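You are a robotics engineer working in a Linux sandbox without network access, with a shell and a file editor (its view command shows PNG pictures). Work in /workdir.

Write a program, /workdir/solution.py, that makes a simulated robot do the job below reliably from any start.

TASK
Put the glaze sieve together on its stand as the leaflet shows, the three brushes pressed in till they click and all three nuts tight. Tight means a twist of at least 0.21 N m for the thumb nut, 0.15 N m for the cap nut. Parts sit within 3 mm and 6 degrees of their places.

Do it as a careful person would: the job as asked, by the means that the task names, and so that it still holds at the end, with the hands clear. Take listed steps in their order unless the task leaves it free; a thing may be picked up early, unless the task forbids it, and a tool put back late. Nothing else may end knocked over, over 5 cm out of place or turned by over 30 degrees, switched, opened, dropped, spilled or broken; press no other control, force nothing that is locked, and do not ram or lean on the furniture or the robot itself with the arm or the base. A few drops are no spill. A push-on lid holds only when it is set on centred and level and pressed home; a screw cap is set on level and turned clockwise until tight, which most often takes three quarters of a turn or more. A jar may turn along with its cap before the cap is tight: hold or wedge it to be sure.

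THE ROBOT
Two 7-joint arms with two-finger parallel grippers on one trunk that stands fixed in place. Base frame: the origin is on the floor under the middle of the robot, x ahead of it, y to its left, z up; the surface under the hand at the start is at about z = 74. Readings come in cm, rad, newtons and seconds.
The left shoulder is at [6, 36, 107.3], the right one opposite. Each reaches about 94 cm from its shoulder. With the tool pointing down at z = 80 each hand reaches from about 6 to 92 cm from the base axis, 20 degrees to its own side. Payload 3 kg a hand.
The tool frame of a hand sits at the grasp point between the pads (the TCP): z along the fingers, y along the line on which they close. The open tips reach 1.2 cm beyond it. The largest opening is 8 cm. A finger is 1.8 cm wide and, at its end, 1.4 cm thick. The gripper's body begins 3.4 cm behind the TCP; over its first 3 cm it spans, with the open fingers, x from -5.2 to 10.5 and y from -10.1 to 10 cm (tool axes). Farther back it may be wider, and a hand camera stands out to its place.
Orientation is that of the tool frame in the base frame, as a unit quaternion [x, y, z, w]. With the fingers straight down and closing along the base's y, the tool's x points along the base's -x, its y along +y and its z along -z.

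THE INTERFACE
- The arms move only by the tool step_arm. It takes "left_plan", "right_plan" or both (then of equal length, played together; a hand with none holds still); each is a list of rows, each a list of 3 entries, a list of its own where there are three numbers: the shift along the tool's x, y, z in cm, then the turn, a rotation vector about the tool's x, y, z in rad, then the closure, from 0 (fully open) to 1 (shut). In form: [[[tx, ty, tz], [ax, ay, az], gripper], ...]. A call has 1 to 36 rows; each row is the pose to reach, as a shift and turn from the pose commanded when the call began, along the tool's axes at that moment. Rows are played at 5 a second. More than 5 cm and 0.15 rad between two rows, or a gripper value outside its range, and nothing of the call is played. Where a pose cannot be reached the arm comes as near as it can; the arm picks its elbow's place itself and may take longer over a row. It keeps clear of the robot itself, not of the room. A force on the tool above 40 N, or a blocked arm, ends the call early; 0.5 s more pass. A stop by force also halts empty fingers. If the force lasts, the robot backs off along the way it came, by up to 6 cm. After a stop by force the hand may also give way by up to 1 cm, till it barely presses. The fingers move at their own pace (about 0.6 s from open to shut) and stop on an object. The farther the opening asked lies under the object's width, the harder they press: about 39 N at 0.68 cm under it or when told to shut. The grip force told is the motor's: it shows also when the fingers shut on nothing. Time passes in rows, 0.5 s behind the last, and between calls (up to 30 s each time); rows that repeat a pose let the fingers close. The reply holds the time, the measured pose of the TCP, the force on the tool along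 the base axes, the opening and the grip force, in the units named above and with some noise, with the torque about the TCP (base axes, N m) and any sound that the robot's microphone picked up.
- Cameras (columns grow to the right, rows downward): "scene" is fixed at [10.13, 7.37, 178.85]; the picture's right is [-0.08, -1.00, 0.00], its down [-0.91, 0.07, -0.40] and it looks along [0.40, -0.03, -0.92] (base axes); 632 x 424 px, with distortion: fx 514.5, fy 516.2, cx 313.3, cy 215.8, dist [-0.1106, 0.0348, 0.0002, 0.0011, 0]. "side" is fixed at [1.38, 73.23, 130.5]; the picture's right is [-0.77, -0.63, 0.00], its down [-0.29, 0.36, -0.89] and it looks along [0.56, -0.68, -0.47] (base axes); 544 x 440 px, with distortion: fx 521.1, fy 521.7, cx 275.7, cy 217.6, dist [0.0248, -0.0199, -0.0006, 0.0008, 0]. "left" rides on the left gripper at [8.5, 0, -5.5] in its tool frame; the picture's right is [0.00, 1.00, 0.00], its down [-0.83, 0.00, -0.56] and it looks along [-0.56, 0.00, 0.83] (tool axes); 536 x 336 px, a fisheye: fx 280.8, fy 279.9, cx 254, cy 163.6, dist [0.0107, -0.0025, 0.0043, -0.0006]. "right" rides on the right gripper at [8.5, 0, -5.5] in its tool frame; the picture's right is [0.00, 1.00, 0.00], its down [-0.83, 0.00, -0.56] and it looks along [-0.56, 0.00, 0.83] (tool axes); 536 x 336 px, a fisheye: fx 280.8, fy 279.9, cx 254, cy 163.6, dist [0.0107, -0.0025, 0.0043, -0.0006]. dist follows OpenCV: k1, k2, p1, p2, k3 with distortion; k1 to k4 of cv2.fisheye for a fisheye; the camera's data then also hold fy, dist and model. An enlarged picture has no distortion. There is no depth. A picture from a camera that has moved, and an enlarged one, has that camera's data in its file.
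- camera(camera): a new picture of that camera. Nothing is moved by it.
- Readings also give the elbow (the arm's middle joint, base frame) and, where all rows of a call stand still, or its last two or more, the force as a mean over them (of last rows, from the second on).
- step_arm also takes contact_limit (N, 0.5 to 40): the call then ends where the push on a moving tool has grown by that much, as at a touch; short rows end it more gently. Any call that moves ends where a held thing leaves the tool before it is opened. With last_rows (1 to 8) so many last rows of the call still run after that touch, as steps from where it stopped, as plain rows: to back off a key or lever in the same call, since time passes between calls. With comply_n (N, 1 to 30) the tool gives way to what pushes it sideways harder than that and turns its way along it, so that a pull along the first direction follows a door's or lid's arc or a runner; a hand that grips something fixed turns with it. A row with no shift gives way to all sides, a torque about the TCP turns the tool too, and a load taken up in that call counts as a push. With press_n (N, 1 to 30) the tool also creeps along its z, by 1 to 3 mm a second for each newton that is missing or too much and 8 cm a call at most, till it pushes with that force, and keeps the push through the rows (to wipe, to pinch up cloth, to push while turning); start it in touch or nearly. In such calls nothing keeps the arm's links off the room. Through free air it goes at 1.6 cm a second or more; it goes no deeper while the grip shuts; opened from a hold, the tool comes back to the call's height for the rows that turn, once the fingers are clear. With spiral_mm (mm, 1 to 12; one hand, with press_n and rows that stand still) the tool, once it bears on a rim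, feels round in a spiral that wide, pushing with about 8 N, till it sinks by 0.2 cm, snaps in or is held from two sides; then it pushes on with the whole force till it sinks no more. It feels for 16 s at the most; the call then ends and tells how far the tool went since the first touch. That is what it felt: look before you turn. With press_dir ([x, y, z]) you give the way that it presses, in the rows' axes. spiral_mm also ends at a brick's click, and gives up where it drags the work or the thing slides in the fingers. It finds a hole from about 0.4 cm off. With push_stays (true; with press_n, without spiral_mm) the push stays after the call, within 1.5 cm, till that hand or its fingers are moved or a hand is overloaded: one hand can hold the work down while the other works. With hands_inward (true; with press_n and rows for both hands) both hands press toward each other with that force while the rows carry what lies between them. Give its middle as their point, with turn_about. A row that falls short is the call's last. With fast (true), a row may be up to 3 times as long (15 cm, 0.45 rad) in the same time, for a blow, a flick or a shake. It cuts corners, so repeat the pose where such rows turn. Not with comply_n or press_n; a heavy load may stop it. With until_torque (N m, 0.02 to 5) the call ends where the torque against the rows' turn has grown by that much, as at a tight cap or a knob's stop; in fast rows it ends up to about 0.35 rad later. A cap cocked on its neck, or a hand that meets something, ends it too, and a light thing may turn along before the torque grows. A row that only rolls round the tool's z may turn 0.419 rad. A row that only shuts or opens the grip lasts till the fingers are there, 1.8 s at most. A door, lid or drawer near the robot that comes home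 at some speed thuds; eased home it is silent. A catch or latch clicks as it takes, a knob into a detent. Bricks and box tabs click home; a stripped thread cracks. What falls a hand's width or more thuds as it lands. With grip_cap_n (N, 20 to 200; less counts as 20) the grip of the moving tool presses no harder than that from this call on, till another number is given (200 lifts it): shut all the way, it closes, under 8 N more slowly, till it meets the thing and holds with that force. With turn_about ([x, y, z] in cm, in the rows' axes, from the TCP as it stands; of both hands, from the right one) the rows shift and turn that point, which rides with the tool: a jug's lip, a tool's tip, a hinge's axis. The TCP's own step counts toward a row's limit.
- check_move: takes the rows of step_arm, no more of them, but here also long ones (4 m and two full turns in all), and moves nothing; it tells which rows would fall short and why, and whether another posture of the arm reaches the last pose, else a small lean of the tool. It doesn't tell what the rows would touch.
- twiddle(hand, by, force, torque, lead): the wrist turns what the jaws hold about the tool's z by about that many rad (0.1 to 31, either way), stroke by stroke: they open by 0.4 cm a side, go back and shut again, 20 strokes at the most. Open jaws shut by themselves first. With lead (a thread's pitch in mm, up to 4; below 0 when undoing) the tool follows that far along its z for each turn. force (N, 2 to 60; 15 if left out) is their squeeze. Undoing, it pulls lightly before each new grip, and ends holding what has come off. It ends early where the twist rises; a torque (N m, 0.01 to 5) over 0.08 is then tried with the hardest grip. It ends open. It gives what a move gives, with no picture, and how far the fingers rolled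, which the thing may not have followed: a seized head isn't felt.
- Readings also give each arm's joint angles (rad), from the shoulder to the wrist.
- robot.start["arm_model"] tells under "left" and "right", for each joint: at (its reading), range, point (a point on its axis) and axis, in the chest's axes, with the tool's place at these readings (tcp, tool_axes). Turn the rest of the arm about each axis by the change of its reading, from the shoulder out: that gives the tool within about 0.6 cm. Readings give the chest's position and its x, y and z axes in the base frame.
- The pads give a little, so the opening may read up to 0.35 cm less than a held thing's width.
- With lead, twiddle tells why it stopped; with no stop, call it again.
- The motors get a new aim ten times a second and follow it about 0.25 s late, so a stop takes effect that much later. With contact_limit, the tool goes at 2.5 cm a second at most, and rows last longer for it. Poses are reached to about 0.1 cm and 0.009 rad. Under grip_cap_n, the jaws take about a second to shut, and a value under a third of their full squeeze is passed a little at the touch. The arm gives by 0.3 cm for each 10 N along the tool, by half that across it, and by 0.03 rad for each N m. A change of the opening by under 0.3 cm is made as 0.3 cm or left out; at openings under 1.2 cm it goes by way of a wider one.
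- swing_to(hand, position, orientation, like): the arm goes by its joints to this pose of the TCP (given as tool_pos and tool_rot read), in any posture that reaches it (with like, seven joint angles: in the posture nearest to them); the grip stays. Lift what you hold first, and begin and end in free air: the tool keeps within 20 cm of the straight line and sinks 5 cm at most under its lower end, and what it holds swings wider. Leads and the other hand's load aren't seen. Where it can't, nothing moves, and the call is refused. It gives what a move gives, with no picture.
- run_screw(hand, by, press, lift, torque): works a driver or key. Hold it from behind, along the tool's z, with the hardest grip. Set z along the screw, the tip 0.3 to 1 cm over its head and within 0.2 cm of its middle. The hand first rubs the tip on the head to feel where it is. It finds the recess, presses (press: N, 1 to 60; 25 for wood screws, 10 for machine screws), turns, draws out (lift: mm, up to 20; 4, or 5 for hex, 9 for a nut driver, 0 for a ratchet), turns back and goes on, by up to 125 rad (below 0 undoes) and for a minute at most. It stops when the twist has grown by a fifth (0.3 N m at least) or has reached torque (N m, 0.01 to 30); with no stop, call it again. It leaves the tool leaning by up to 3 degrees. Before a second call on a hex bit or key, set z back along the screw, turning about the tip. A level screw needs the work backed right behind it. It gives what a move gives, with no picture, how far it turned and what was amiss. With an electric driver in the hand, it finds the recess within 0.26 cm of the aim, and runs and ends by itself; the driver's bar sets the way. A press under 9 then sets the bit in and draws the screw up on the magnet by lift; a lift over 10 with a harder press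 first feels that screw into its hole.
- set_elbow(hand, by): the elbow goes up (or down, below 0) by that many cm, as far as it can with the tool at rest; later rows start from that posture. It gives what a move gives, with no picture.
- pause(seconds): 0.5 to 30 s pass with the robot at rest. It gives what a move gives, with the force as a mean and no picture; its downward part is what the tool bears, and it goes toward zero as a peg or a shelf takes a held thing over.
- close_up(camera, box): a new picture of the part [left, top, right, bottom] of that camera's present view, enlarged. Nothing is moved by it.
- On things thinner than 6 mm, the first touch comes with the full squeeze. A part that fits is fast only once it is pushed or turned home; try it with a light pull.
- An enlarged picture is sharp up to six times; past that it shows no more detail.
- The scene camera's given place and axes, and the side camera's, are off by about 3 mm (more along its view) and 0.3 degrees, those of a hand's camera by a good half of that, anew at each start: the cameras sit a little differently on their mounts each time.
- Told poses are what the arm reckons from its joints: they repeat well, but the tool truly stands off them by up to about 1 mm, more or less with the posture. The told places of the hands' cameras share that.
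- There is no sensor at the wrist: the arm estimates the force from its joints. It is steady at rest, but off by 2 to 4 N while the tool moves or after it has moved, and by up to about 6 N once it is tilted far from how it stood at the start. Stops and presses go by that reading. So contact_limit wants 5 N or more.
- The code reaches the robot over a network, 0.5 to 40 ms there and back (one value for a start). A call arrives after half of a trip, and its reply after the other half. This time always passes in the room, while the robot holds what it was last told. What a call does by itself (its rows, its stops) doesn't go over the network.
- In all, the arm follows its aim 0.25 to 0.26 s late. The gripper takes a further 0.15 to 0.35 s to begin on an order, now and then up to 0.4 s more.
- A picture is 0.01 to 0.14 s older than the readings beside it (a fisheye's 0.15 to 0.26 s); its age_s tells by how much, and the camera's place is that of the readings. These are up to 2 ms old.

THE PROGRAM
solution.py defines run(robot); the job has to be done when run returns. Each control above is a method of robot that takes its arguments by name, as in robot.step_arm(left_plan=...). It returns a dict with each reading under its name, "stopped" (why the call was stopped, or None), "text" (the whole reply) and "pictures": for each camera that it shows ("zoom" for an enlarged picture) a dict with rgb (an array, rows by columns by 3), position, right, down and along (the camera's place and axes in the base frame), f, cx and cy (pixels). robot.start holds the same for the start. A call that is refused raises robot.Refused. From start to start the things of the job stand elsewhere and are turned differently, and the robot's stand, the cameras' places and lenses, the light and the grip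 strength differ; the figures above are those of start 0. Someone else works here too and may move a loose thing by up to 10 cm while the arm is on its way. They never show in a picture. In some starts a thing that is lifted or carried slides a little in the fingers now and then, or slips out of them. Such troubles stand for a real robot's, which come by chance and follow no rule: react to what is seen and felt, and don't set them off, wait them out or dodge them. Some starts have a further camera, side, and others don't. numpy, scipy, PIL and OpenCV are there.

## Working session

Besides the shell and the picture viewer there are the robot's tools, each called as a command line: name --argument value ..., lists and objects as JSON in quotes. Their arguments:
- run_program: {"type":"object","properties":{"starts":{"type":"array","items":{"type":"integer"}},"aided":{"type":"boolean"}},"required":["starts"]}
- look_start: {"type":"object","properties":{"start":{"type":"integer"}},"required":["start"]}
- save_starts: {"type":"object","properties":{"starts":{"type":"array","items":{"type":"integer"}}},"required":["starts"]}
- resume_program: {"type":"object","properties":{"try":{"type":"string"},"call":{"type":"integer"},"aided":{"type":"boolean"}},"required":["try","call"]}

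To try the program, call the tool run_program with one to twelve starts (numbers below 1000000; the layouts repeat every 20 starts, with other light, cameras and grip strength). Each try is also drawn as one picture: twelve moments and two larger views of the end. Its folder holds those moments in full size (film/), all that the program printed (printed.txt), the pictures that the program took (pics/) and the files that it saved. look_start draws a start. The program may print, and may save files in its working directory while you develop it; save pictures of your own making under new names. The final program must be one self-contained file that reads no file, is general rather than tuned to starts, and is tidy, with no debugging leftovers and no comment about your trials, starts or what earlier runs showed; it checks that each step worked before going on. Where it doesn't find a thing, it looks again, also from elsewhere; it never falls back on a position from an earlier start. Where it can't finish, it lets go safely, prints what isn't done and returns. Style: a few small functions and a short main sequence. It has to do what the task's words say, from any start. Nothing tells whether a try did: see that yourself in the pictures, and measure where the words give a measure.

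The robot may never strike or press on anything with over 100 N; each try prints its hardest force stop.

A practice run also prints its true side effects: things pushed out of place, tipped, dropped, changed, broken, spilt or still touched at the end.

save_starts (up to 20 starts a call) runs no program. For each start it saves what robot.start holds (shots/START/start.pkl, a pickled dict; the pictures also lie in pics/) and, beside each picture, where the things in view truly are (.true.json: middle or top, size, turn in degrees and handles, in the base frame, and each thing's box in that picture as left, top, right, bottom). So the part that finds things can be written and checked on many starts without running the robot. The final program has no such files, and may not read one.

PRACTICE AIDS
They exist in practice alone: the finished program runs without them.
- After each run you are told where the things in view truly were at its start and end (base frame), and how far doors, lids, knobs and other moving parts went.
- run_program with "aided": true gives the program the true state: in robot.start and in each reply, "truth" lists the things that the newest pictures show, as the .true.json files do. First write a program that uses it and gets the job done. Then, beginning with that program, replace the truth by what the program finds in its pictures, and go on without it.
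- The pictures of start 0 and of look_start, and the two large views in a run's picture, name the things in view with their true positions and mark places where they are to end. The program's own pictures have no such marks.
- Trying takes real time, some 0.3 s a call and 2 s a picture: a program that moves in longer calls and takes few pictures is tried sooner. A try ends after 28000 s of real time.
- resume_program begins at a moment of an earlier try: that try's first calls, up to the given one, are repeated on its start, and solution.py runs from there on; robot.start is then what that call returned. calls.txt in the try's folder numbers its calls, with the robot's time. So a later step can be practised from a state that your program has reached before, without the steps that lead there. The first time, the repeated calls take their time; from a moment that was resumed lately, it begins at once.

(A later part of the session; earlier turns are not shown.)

run_program --starts '[1700,1703,1704,1705,1707,1708,1709,1710,1715,1716,1719,1728]'

```text
start 1700: the program ran to its end; ended at 1658 s after 664 calls; force stops 1, the hardest at 40 N; side effects: none; picture: runs/070_start1700/film.png
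truly, at the start (base frame, cm): mesh screen middle [35.0, 27.5, 75.8], turned 96.0 degrees; brush rotor middle [45.6, -13.3, 78.9], turned -34.0 degrees; sieve hopper middle [54.1, 34.0, 77.0], turned -86.0 degrees; sieve bridge middle [73.4, -25.4, 74.6], turned 150.0 degrees; brass bush middle [50.0, -30.1, 75.1], turned 29.0 degrees; sieve crank middle [68.9, 4.3, 76.3], turned -107.0 degrees; sieve brush middle [62.5, 11.1, 75.7], turned -116.0 degrees; sieve brush middle [65.8, -7.2, 75.7], turned -179.0 degrees; sieve brush middle [57.0, -12.2, 75.7], turned 117.0 degrees; thumb nut middle [59.9, 21.5, 74.7], turned -22.0 degrees; thumb nut middle [38.2, 9.0, 74.7], turned -146.0 degrees; cap nut middle [36.2, 2.5, 74.9], turned -9.0 degrees; catch bowl middle [50.6, 8.0, 76.3], turned 6.0 degrees; leaflet middle [82.9, 11.7, 87.3], turned -85.0 degrees
truly, at the end (base frame, cm): mesh screen middle [50.5, 8.0, 82.2], turned 83.0 degrees; brush rotor middle [51.3, 8.0, 87.1], turned -86.0 degrees; sieve hopper middle [50.6, 8.0, 84.0], turned -108.0 degrees; sieve bridge middle [50.5, 8.0, 87.6], turned -84.0 degrees; brass bush middle [50.5, 8.0, 88.1], turned 73.0 degrees; sieve crank middle [50.9, 5.5, 91.9], turned -81.0 degrees; sieve brush middle [53.8, 8.2, 82.6], turned -100.0 degrees; sieve brush middle [49.0, 5.0, 82.6], turned 4.0 degrees; sieve brush middle [48.7, 10.7, 82.6], turned 153.0 degrees; thumb nut middle [49.6, 17.7, 89.0], turned -10.0 degrees; thumb nut middle [51.7, -1.6, 89.0], turned 106.0 degrees; cap nut middle [50.5, 8.0, 91.7], turned 49.0 degrees
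The sieve is together.
real 1875 s

start 1703: the program ran to its end; ended at 1480 s after 664 calls; force stops 0; side effects: none; picture: runs/070_start1703/film.png
truly, at the start (base frame, cm): mesh screen middle [47.4, 21.7, 75.8], turned 177.0 degrees; brush rotor middle [35.3, -29.8, 78.9], turned -66.0 degrees; sieve hopper middle [64.8, 14.8, 77.0], turned -106.0 degrees; sieve bridge middle [49.6, -39.6, 74.6], turned -92.0 degrees; brass bush middle [41.5, -41.8, 75.1], turned 61.0 degrees; sieve crank middle [62.7, -19.7, 76.3], turned 52.0 degrees; sieve brush middle [41.9, -3.9, 75.7], turned 15.0 degrees; sieve brush middle [37.0, -8.4, 75.7], turned 79.0 degrees; sieve brush middle [58.7, -32.1, 75.7], turned -149.0 degrees; thumb nut middle [67.0, -10.0, 74.7], turned 107.0 degrees; thumb nut middle [43.2, 4.7, 74.7], turned 90.0 degrees; cap nut middle [31.8, -0.1, 74.9], turned -104.0 degrees; catch bowl middle [52.6, -5.3, 76.3], turned -6.0 degrees; leaflet middle [84.6, -10.3, 87.3], turned -95.0 degrees
truly, at the end (base frame, cm): mesh screen middle [52.6, -5.2, 82.2], turned 170.0 degrees; brush rotor middle [53.4, -5.4, 87.1], turned -99.0 degrees; sieve hopper middle [52.5, -5.3, 84.0], turned -110.0 degrees; sieve bridge middle [52.5, -5.3, 87.6], turned -96.0 degrees; brass bush middle [52.6, -5.3, 88.2], turned 100.0 degrees; sieve crank middle [52.5, -7.8, 91.9], turned -94.0 degrees; sieve brush middle [55.8, -5.7, 82.6], turned -123.0 degrees; sieve brush middle [51.4, -2.1, 82.7], turned 141.0 degrees; sieve brush middle [50.5, -7.8, 82.6], turned 29.0 degrees; thumb nut middle [51.5, -15.0, 89.0], turned 140.0 degrees; thumb nut middle [53.6, 4.3, 89.0], turned 20.0 degrees; cap nut middle [52.6, -5.3, 91.7],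 turned -174.0 degrees
The sieve is together.
real 1678 s

start 1704: the program ran to its end; ended at 1669 s after 713 calls; force stops 0; side effects: none; picture: runs/070_start1704/film.png
truly, at the start (base frame, cm): mesh screen middle [63.2, 14.9, 75.8], turned 180.0 degrees; brush rotor middle [61.3, -38.4, 78.9], turned -45.0 degrees; sieve hopper middle [79.4, 4.9, 77.0], turned -104.0 degrees; sieve bridge middle [73.9, -40.4, 74.6], turned -87.0 degrees; brass bush middle [45.7, -51.1, 75.1], turned 153.0 degrees; sieve crank middle [46.7, -5.9, 76.3], turned -96.0 degrees; sieve brush middle [45.2, -22.5, 75.7], turned 6.0 degrees; sieve brush middle [53.1, -21.2, 75.7], turned 98.0 degrees; sieve brush middle [79.1, -23.8, 75.7], turned 178.0 degrees; thumb nut middle [74.0, -22.1, 74.7], turned -140.0 degrees; thumb nut middle [81.6, -8.1, 74.7], turned -87.0 degrees; cap nut middle [49.0, 12.1, 74.9], turned -9.0 degrees; catch bowl middle [63.8, -13.4, 76.3], turned -12.0 degrees
truly, at the end (base frame, cm): mesh screen middle [63.8, -13.4, 82.2], turned 179.0 degrees; brush rotor middle [64.5, -13.5, 87.1], turned -104.0 degrees; sieve hopper middle [63.8, -13.4, 84.0], turned -84.0 degrees; sieve bridge middle [63.8, -13.3, 87.6], turned 77.0 degrees; brass bush middle [63.8, -13.4, 88.1], turned -153.0 degrees; sieve crank middle [63.4, -15.8, 91.9], turned -99.0 degrees; sieve brush middle [62.8, -10.2, 82.6], turned 52.0 degrees; sieve brush middle [67.0, -14.1, 82.6], turned 74.0 degrees; sieve brush middle [61.5, -15.7, 82.6], turned 83.0 degrees; thumb nut middle [61.7, -22.9, 89.0], turned 170.0 degrees; thumb nut middle [65.9, -3.9, 89.0], turned 155.0 degrees; cap nut middle [63.7, -13.3, 91.7], turned -128.0 degrees
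The sieve is together.
real 1928 s

start 1705: the program ran to its end; ended at 1601 s after 686 calls; force stops 0; side effects: none; picture: runs/070_start1705/film.png
truly, at the start (base frame, cm): mesh screen middle [51.7, 46.2, 75.8], turned -114.0 degrees; brush rotor middle [55.0, -12.0, 78.9], turned -59.0 degrees; sieve hopper middle [72.7, 34.9, 77.0], turned 111.0 degrees; sieve bridge middle [70.8, -29.8, 74.6], turned 143.0 degrees; brass bush middle [54.2, -22.2, 75.1], turned 115.0 degrees; sieve crank middle [78.2, 10.4, 76.3], turned 97.0 degrees; sieve brush middle [58.6, -2.2, 75.7], turned -8.0 degrees; sieve brush middle [48.2, 8.5, 75.7], turned -162.0 degrees; sieve brush middle [76.4, 1.7, 75.7], turned 42.0 degrees; thumb nut middle [53.6, 24.4, 74.7], turned -163.0 degrees; thumb nut middle [48.0, 25.4, 74.7], turned 31.0 degrees; cap nut middle [82.3, -8.3, 74.9], turned -55.0 degrees; catch bowl middle [66.7, 12.1, 76.3], turned 2.0 degrees
truly, at the end (base frame, cm): mesh screen middle [66.7, 12.2, 82.2], turned -140.0 degrees; brush rotor middle [67.5, 12.2, 87.1], turned -91.0 degrees; sieve hopper middle [66.8, 12.2, 84.0], turned 136.0 degrees; sieve bridge middle [66.7, 12.2, 87.6], turned -88.0 degrees; brass bush middle [66.7, 12.2, 88.2], turned 91.0 degrees; sieve crank middle [66.9, 9.7, 91.9], turned -86.0 degrees; sieve brush middle [70.0, 12.2, 82.6], turned -27.0 degrees; sieve brush middle [65.1, 15.1, 82.7], turned 56.0 degrees; sieve brush middle [65.0, 9.4, 82.6], turned 107.0 degrees; thumb nut middle [66.4, 21.8, 89.0], turned 143.0 degrees; thumb nut middle [67.1, 2.4, 89.0], turned 29.0 degrees; cap nut middle [66.7, 12.2, 91.7], turned -101.0 degrees
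The sieve is together.
real 1780 s

start 1707: the program ran to its end; ended at 1495 s after 647 calls; force stops 0; side effects: none; picture: runs/070_start1707/film.png
truly, at the start (base frame, cm): mesh screen middle [38.6, 37.7, 75.8], turned 13.0 degrees; brush rotor middle [43.6, -11.4, 78.9], turned -125.0 degrees; sieve hopper middle [56.8, 35.4, 77.0], turned -95.0 degrees; sieve bridge middle [53.6, -14.3, 74.6], turned -96.0 degrees; brass bush middle [39.2, -25.9, 75.1], turned -158.0 degrees; sieve crank middle [68.8, -19.2, 76.3], turned -177.0 degrees; sieve brush middle [30.6, -25.4, 75.7], turned 155.0 degrees; sieve brush middle [42.1, 2.2, 75.7], turned 151.0 degrees; sieve brush middle [69.0, -11.9, 75.7], turned -54.0 degrees; thumb nut middle [61.5, -2.0, 74.7], turned 43.0 degrees; thumb nut middle [60.5, 5.2, 74.7], turned 128.0 degrees; cap nut middle [65.1, 22.6, 74.9], turned -103.0 degrees; leaflet middle [78.1, 14.9, 87.3], turned -90.0 degrees; catch bowl middle [50.7, 12.3, 76.3], turned -1.0 degrees
truly, at the end (base frame, cm): mesh screen middle [50.7, 12.4, 82.2], turned -8.0 degrees; brush rotor middle [51.5, 12.3, 87.1], turned -92.0 degrees; sieve hopper middle [50.7, 12.3, 84.0], turned -75.0 degrees; sieve bridge middle [50.6, 12.4, 87.6], turned -91.0 degrees; brass bush middle [50.7, 12.3, 88.1], turned -130.0 degrees; sieve crank middle [50.8, 9.8, 91.9], turned -87.0 degrees; sieve brush middle [54.0, 12.3, 82.7], turned 111.0 degrees; sieve brush middle [49.2, 15.3, 82.7], turned 31.0 degrees; sieve brush middle [49.0, 9.6, 82.6], turned 16.0 degrees; thumb nut middle [50.5, 2.6, 89.0], turned 16.0 degrees; thumb nut middle [50.8, 22.0, 89.0], turned 38.0 degrees; cap nut middle [50.7, 12.3, 91.7], turned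 141.0 degrees
The sieve is together.
real 1682 s

start 1708: the program ran to its end; ended at 1566 s after 670 calls; force stops 0; side effects: none; picture: runs/070_start1708/film.png
truly, at the start (base frame, cm): mesh screen middle [51.3, 29.7, 75.8], turned -103.0 degrees; brush rotor middle [41.6, -1.3, 78.9], turned 176.0 degrees; sieve hopper middle [71.9, 38.7, 77.0], turned -93.0 degrees; sieve bridge middle [69.8, -19.4, 74.6], turned -39.0 degrees; brass bush middle [53.9, -23.3, 75.1], turned -133.0 degrees; sieve crank middle [72.4, 23.0, 76.3], turned 38.0 degrees; sieve brush middle [38.4, -23.4, 75.7], turned 7.0 degrees; sieve brush middle [49.0, 10.4, 75.7], turned -4.0 degrees; sieve brush middle [46.1, -17.8, 75.7], turned -127.0 degrees; thumb nut middle [62.3, -1.8, 74.7], turned 70.0 degrees; thumb nut middle [44.6, 20.2, 74.7], turned 159.0 degrees; cap nut middle [49.3, 16.9, 74.9], turned 105.0 degrees; catch bowl middle [60.7, 13.2, 76.3], turned -13.0 degrees
truly, at the end (base frame, cm): mesh screen middle [60.6, 13.1, 82.2], turned -122.0 degrees; brush rotor middle [61.4, 12.9, 87.1], turned -105.0 degrees; sieve hopper middle [60.6, 13.2, 84.0], turned -103.0 degrees; sieve bridge middle [60.7, 13.1, 87.6], turned 77.0 degrees; brass bush middle [60.6, 13.1, 88.1], turned -151.0 degrees; sieve crank middle [60.2, 10.6, 91.9], turned -99.0 degrees; sieve brush middle [63.8, 12.3, 82.6], turned -41.0 degrees; sieve brush middle [59.7, 16.3, 82.6], turned -107.0 degrees; sieve brush middle [58.3, 10.8, 82.6], turned 30.0 degrees; thumb nut middle [58.5, 3.8, 89.0], turned 62.0 degrees; thumb nut middle [62.8, 22.7, 89.0], turned 155.0 degrees; cap nut middle [60.6, 13.1, 91.7], turned 102.0 degrees
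The sieve is together.
real 1793 s

start 1709: the program ran to its end; ended at 1760 s after 766 calls; force stops 0; side effects: none; picture: runs/070_start1709/film.png
truly, at the start (base frame, cm): mesh screen middle [48.3, 28.8, 75.8], turned 98.0 degrees; brush rotor middle [44.7, -12.8, 78.9], turned -4.0 degrees; sieve hopper middle [68.2, 31.4, 77.0], turned 92.0 degrees; sieve bridge middle [71.6, -24.9, 74.6], turned -97.0 degrees; brass bush middle [59.7, -25.3, 75.1], turned 77.0 degrees; sieve crank middle [85.7, -24.2, 76.3], turned -160.0 degrees; sieve brush middle [42.0, -24.2, 75.7], turned -106.0 degrees; sieve brush middle [53.0, -33.9, 75.7], turned 165.0 degrees; sieve brush middle [73.2, -4.3, 75.7], turned -53.0 degrees; thumb nut middle [48.2, 9.9, 74.7], turned -39.0 degrees; thumb nut middle [55.0, -13.7, 74.7], turned 105.0 degrees; cap nut middle [45.5, 5.1, 74.9], turned -3.0 degrees; catch bowl middle [63.1, 4.2, 76.3], turned -6.0 degrees
truly, at the end (base frame, cm): mesh screen middle [63.0, 4.2, 82.2], turned 81.0 degrees; brush rotor middle [63.9, 4.1, 87.1], turned -98.0 degrees; sieve hopper middle [63.0, 4.2, 84.0], turned 69.0 degrees; sieve bridge middle [63.1, 4.2, 87.6], turned -95.0 degrees; brass bush middle [63.1, 4.2, 88.2], turned 101.0 degrees; sieve crank middle [62.9, 1.7, 91.9], turned -93.0 degrees; sieve brush middle [61.8, 7.3, 82.7], turned -51.0 degrees; sieve brush middle [61.0, 1.7, 82.6], turned -51.0 degrees; sieve brush middle [66.3, 3.8, 82.6], turned 21.0 degrees; thumb nut middle [64.0, 13.9, 89.0], turned -142.0 degrees; thumb nut middle [62.1, -5.4, 89.0], turned 125.0 degrees; cap nut middle [63.1, 4.2, 91.7], turned -119.0 degrees
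Mishap: the brush slipped out of the fingers.
Mishap: the brush slipped out of the fingers.
The sieve is together.
real 2062 s

start 1710: the program ran to its end; ended at 1549 s after 666 calls; force stops 0; side effects: none; picture: runs/070_start1710/film.png
truly, at the start (base frame, cm): mesh screen middle [49.1, 31.5, 75.8], turned -13.0 degrees; brush rotor middle [39.4, -20.0, 78.9], turned 61.0 degrees; sieve hopper middle [67.1, 18.9, 77.0], turned -16.0 degrees; sieve bridge middle [61.4, -20.9, 74.6], turned -180.0 degrees; brass bush middle [47.3, -26.6, 75.1], turned 155.0 degrees; sieve crank middle [72.9, -38.3, 76.3], turned -152.0 degrees; sieve brush middle [48.7, -32.1, 75.7], turned -120.0 degrees; sieve brush middle [72.4, -1.8, 75.7], turned -143.0 degrees; sieve brush middle [62.8, -38.3, 75.7], turned 79.0 degrees; thumb nut middle [44.0, 8.4, 74.7], turned 161.0 degrees; thumb nut middle [43.2, 1.0, 74.7], turned 123.0 degrees; cap nut middle [68.8, 4.2, 74.9], turned -27.0 degrees; catch bowl middle [57.4, -2.3, 76.3], turned -11.0 degrees
truly, at the end (base frame, cm): mesh screen middle [57.3, -2.3, 82.2], turned -30.0 degrees; brush rotor middle [58.2, -2.6, 87.1], turned -104.0 degrees; sieve hopper middle [57.4, -2.3, 84.0], turned -14.0 degrees; sieve bridge middle [57.4, -2.4, 87.6], turned 80.0 degrees; brass bush middle [57.4, -2.4, 88.2], turned 175.0 degrees; sieve crank middle [57.1, -5.0, 91.9], turned -99.0 degrees; sieve brush middle [60.5, -3.1, 82.6], turned 171.0 degrees; sieve brush middle [55.0, -4.6, 82.7], turned 144.0 degrees; sieve brush middle [56.3, 0.9, 82.8], turned 155.0 degrees; thumb nut middle [59.1, 7.2, 89.0], turned 153.0 degrees; thumb nut middle [55.6, -11.9, 89.0], turned -179.0 degrees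; cap nut middle [57.5, -2.5, 91.7], turned 41.0 degrees
The sieve is together.
real 1750 s

start 1715: the program ran to its end; ended at 1436 s after 622 calls; force stops 0; side effects: none; picture: runs/070_start1715/film.png
truly, at the start (base frame, cm): mesh screen middle [43.0, 28.6, 75.8], turned 159.0 degrees; brush rotor middle [38.4, -10.7, 78.9], turned 177.0 degrees; sieve hopper middle [63.3, 36.3, 77.0], turned 163.0 degrees; sieve bridge middle [60.8, -28.5, 74.6], turned 97.0 degrees; brass bush middle [26.4, -10.5, 75.1], turned 21.0 degrees; sieve crank middle [36.6, -32.2, 76.3], turned -66.0 degrees; sieve brush middle [59.8, 10.4, 75.7], turned 178.0 degrees; sieve brush middle [38.1, -18.3, 75.7], turned 76.0 degrees; sieve brush middle [52.9, -34.8, 75.7], turned 75.0 degrees; thumb nut middle [67.1, 6.7, 74.7], turned -101.0 degrees; thumb nut middle [61.3, -7.0, 74.7], turned 1.0 degrees; cap nut middle [39.6, 5.2, 74.9], turned -119.0 degrees; catch bowl middle [51.8, -0.1, 76.3], turned -4.0 degrees; leaflet middle [82.2, -10.6, 87.3], turned -100.0 degrees
truly, at the end (base frame, cm): mesh screen middle [51.8, 0.0, 82.2], turned 158.0 degrees; brush rotor middle [52.6, -0.1, 87.1], turned -98.0 degrees; sieve hopper middle [51.8, -0.1, 84.0], turned 91.0 degrees; sieve bridge middle [51.9, 0.0, 87.6], turned 86.0 degrees; brass bush middle [51.8, 0.0, 88.2], turned 77.0 degrees; sieve crank middle [51.7, -2.5, 91.9], turned -93.0 degrees; sieve brush middle [50.5, 3.1, 82.7], turned -105.0 degrees; sieve brush middle [49.8, -2.6, 82.6], turned -111.0 degrees; sieve brush middle [55.1, -0.4, 82.6], turned 16.0 degrees; thumb nut middle [52.5, 9.6, 89.0], turned -40.0 degrees; thumb nut middle [51.2, -9.8, 89.0], turned -71.0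 degrees; cap nut middle [51.8, 0.0, 91.7], turned -109.0 degrees
The sieve is together.
real 1612 s

start 1716: the program ran to its end; ended at 1479 s after 636 calls; force stops 0; side effects: none; picture: runs/070_start1716/film.png
truly, at the start (base frame, cm): mesh screen middle [36.8, 13.2, 75.8], turned 1.0 degrees; brush rotor middle [33.0, -23.1, 78.9], turned 126.0 degrees; sieve hopper middle [57.1, 23.2, 77.0], turned 9.0 degrees; sieve bridge middle [67.4, -14.8, 74.6], turned 86.0 degrees; brass bush middle [56.1, -24.8, 75.1], turned -145.0 degrees; sieve crank middle [63.0, -33.8, 76.3], turned 60.0 degrees; sieve brush middle [57.4, -18.4, 75.7], turned -10.0 degrees; sieve brush middle [43.9, -41.6, 75.7], turned -79.0 degrees; sieve brush middle [43.0, -25.5, 75.7], turned 127.0 degrees; thumb nut middle [67.6, 3.3, 74.7], turned 141.0 degrees; thumb nut middle [32.0, 2.7, 74.7], turned -166.0 degrees; cap nut middle [48.6, -19.8, 74.9], turned -1.0 degrees; catch bowl middle [51.3, -3.1, 76.3], turned -6.0 degrees
truly, at the end (base frame, cm): mesh screen middle [51.2, -3.2, 82.2], turned 12.0 degrees; brush rotor middle [52.0, -3.3, 87.1], turned -99.0 degrees; sieve hopper middle [51.3, -3.2, 84.0], turned -44.0 degrees; sieve bridge middle [51.3, -3.1, 87.6], turned 84.0 degrees; brass bush middle [51.2, -3.2, 88.2], turned -112.0 degrees; sieve crank middle [51.0, -5.7, 91.9], turned -94.0 degrees; sieve brush middle [49.1, -5.7, 82.6], turned 110.0 degrees; sieve brush middle [50.0, -0.1, 82.6], turned 13.0 degrees; sieve brush middle [54.4, -3.7, 82.6], turned 57.0 degrees; thumb nut middle [52.3, 6.5, 89.0], turned -174.0 degrees; thumb nut middle [50.3, -12.8, 89.0], turned 126.0 degrees; cap nut middle [51.2, -3.2, 91.7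], turned 67.0 degrees
The sieve is together.
real 1779 s

start 1719: the program ran to its end; ended at 1527 s after 633 calls; force stops 0; side effects: none; picture: runs/070_start1719/film.png
truly, at the start (base frame, cm): mesh screen middle [45.5, 38.0, 75.8], turned -159.0 degrees; brush rotor middle [42.6, -32.4, 78.9], turned 173.0 degrees; sieve hopper middle [64.6, 28.4, 77.0], turned 66.0 degrees; sieve bridge middle [56.2, -34.8, 74.6], turned 87.0 degrees; brass bush middle [48.7, -14.2, 75.1], turned -137.0 degrees; sieve crank middle [43.8, -1.5, 76.3], turned 107.0 degrees; sieve brush middle [54.2, -8.3, 75.7], turned -50.0 degrees; sieve brush middle [79.7, -19.2, 75.7], turned -26.0 degrees; sieve brush middle [46.1, -24.2, 75.7], turned 86.0 degrees; thumb nut middle [42.2, -10.5, 74.7], turned -172.0 degrees; thumb nut middle [38.0, 9.9, 74.7], turned -161.0 degrees; cap nut middle [35.6, -10.5, 74.9], turned -138.0 degrees; leaflet middle [87.7, 8.2, 87.3], turned -98.0 degrees; catch bowl middle [55.4, 5.3, 76.3], turned -4.0 degrees
truly, at the end (base frame, cm): mesh screen middle [55.4, 5.3, 82.2], turned 176.0 degrees; brush rotor middle [56.2, 5.3, 87.1], turned -97.0 degrees; sieve hopper middle [55.4, 5.3, 84.0], turned 74.0 degrees; sieve bridge middle [55.3, 5.3, 87.6], turned 86.0 degrees; brass bush middle [55.4, 5.3, 88.1], turned -119.0 degrees; sieve crank middle [55.3, 2.8, 91.9], turned -92.0 degrees; sieve brush middle [53.4, 2.7, 82.6], turned -54.0 degrees; sieve brush middle [58.6, 4.9, 82.6], turned 127.0 degrees; sieve brush middle [54.1, 8.4, 82.6], turned 159.0 degrees; thumb nut middle [54.8, -4.4, 89.0], turned -178.0 degrees; thumb nut middle [56.0, 15.0, 89.0], turned 156.0 degrees; cap nut middle [55.4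, 5.3, 91.7], turned -150.0 degrees
The sieve is together.
real 1757 s

start 1728: the program ran to its end; ended at 1387 s after 701 calls; force stops 0; side effects: none; picture: runs/070_start1728/film.png
truly, at the start (base frame, cm): mesh screen middle [51.3, 29.6, 75.8], turned -103.0 degrees; brush rotor middle [41.6, -1.3, 78.9], turned 176.0 degrees; sieve hopper middle [71.9, 38.7, 77.0], turned -93.0 degrees; sieve bridge middle [69.8, -19.4, 74.6], turned -39.0 degrees; brass bush middle [53.9, -23.4, 75.1], turned -133.0 degrees; sieve crank middle [72.4, 22.9, 76.3], turned 38.0 degrees; sieve brush middle [38.4, -23.4, 75.7], turned 7.0 degrees; sieve brush middle [49.1, 10.4, 75.7], turned -4.0 degrees; sieve brush middle [46.1, -17.8, 75.7], turned -127.0 degrees; thumb nut middle [62.3, -1.8, 74.7], turned 70.0 degrees; thumb nut middle [44.6, 20.1, 74.7], turned 158.0 degrees; cap nut middle [49.3, 16.9, 74.9], turned 105.0 degrees; catch bowl middle [60.7, 13.2, 76.3], turned -13.0 degrees
truly, at the end (base frame, cm): mesh screen middle [60.7, 13.3, 82.2], turned -126.0 degrees; brush rotor middle [60.0, 12.9, 87.1], turned 115.0 degrees; sieve hopper middle [60.8, 13.2, 84.0], turned -106.0 degrees; sieve bridge middle [60.7, 13.2, 87.6], turned 78.0 degrees; brass bush middle [60.7, 13.3, 88.1], turned -136.0 degrees; sieve crank middle [59.7, 15.7, 91.7], turned 115.0 degrees; sieve brush middle [57.7, 11.9, 82.6], turned -179.0 degrees; sieve brush middle [63.4, 11.4, 82.6], turned 121.0 degrees; sieve brush middle [61.1, 16.6, 82.6], turned -110.0 degrees; thumb nut middle [58.5, 3.7, 89.0], turned 60.0 degrees; thumb nut middle [62.8, 22.7, 89.0], turned 146.0 degrees; cap nut middle [55.6, 19.2, 74.9], turned 104.0 degrees
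Mishap: the fingers missed the cap nut.
Mishap: no hand can get at the cap nut.
Mishap: no hand can get at the cap nut.
Mishap: no hand can get at the cap nut.
Mishap: no hand can get at the cap nut.
Mishap: no hand can get at the cap nut.
Mishap: no hand can get at the cap nut.
Stopped: this step keeps going wrong. Not done: cap nut, tightening the cap nut, turning the crank to the right, checking that the bush is still home.
real 1274 s
```

```bash
cd /workdir && cat build.sh && wc -l src/*
```

```text
#!/bin/sh
# ./build.sh dev -> with logging hooks (log.txt, pNNN.jpg, fits.pkl in the run folder); ./build.sh -> final
cd /workdir; cat src/a_geo.py src/b_vision.py src/c_arm.py src/d_job.py > solution.py
[ "$1" = dev ] && cat hooks.py $2 >> solution.py
python3 -m py_compile solution.py
  384 src/a_geo.py
  240 src/b_vision.py
  227 src/c_arm.py
  821 src/d_job.py
 1672 total
```

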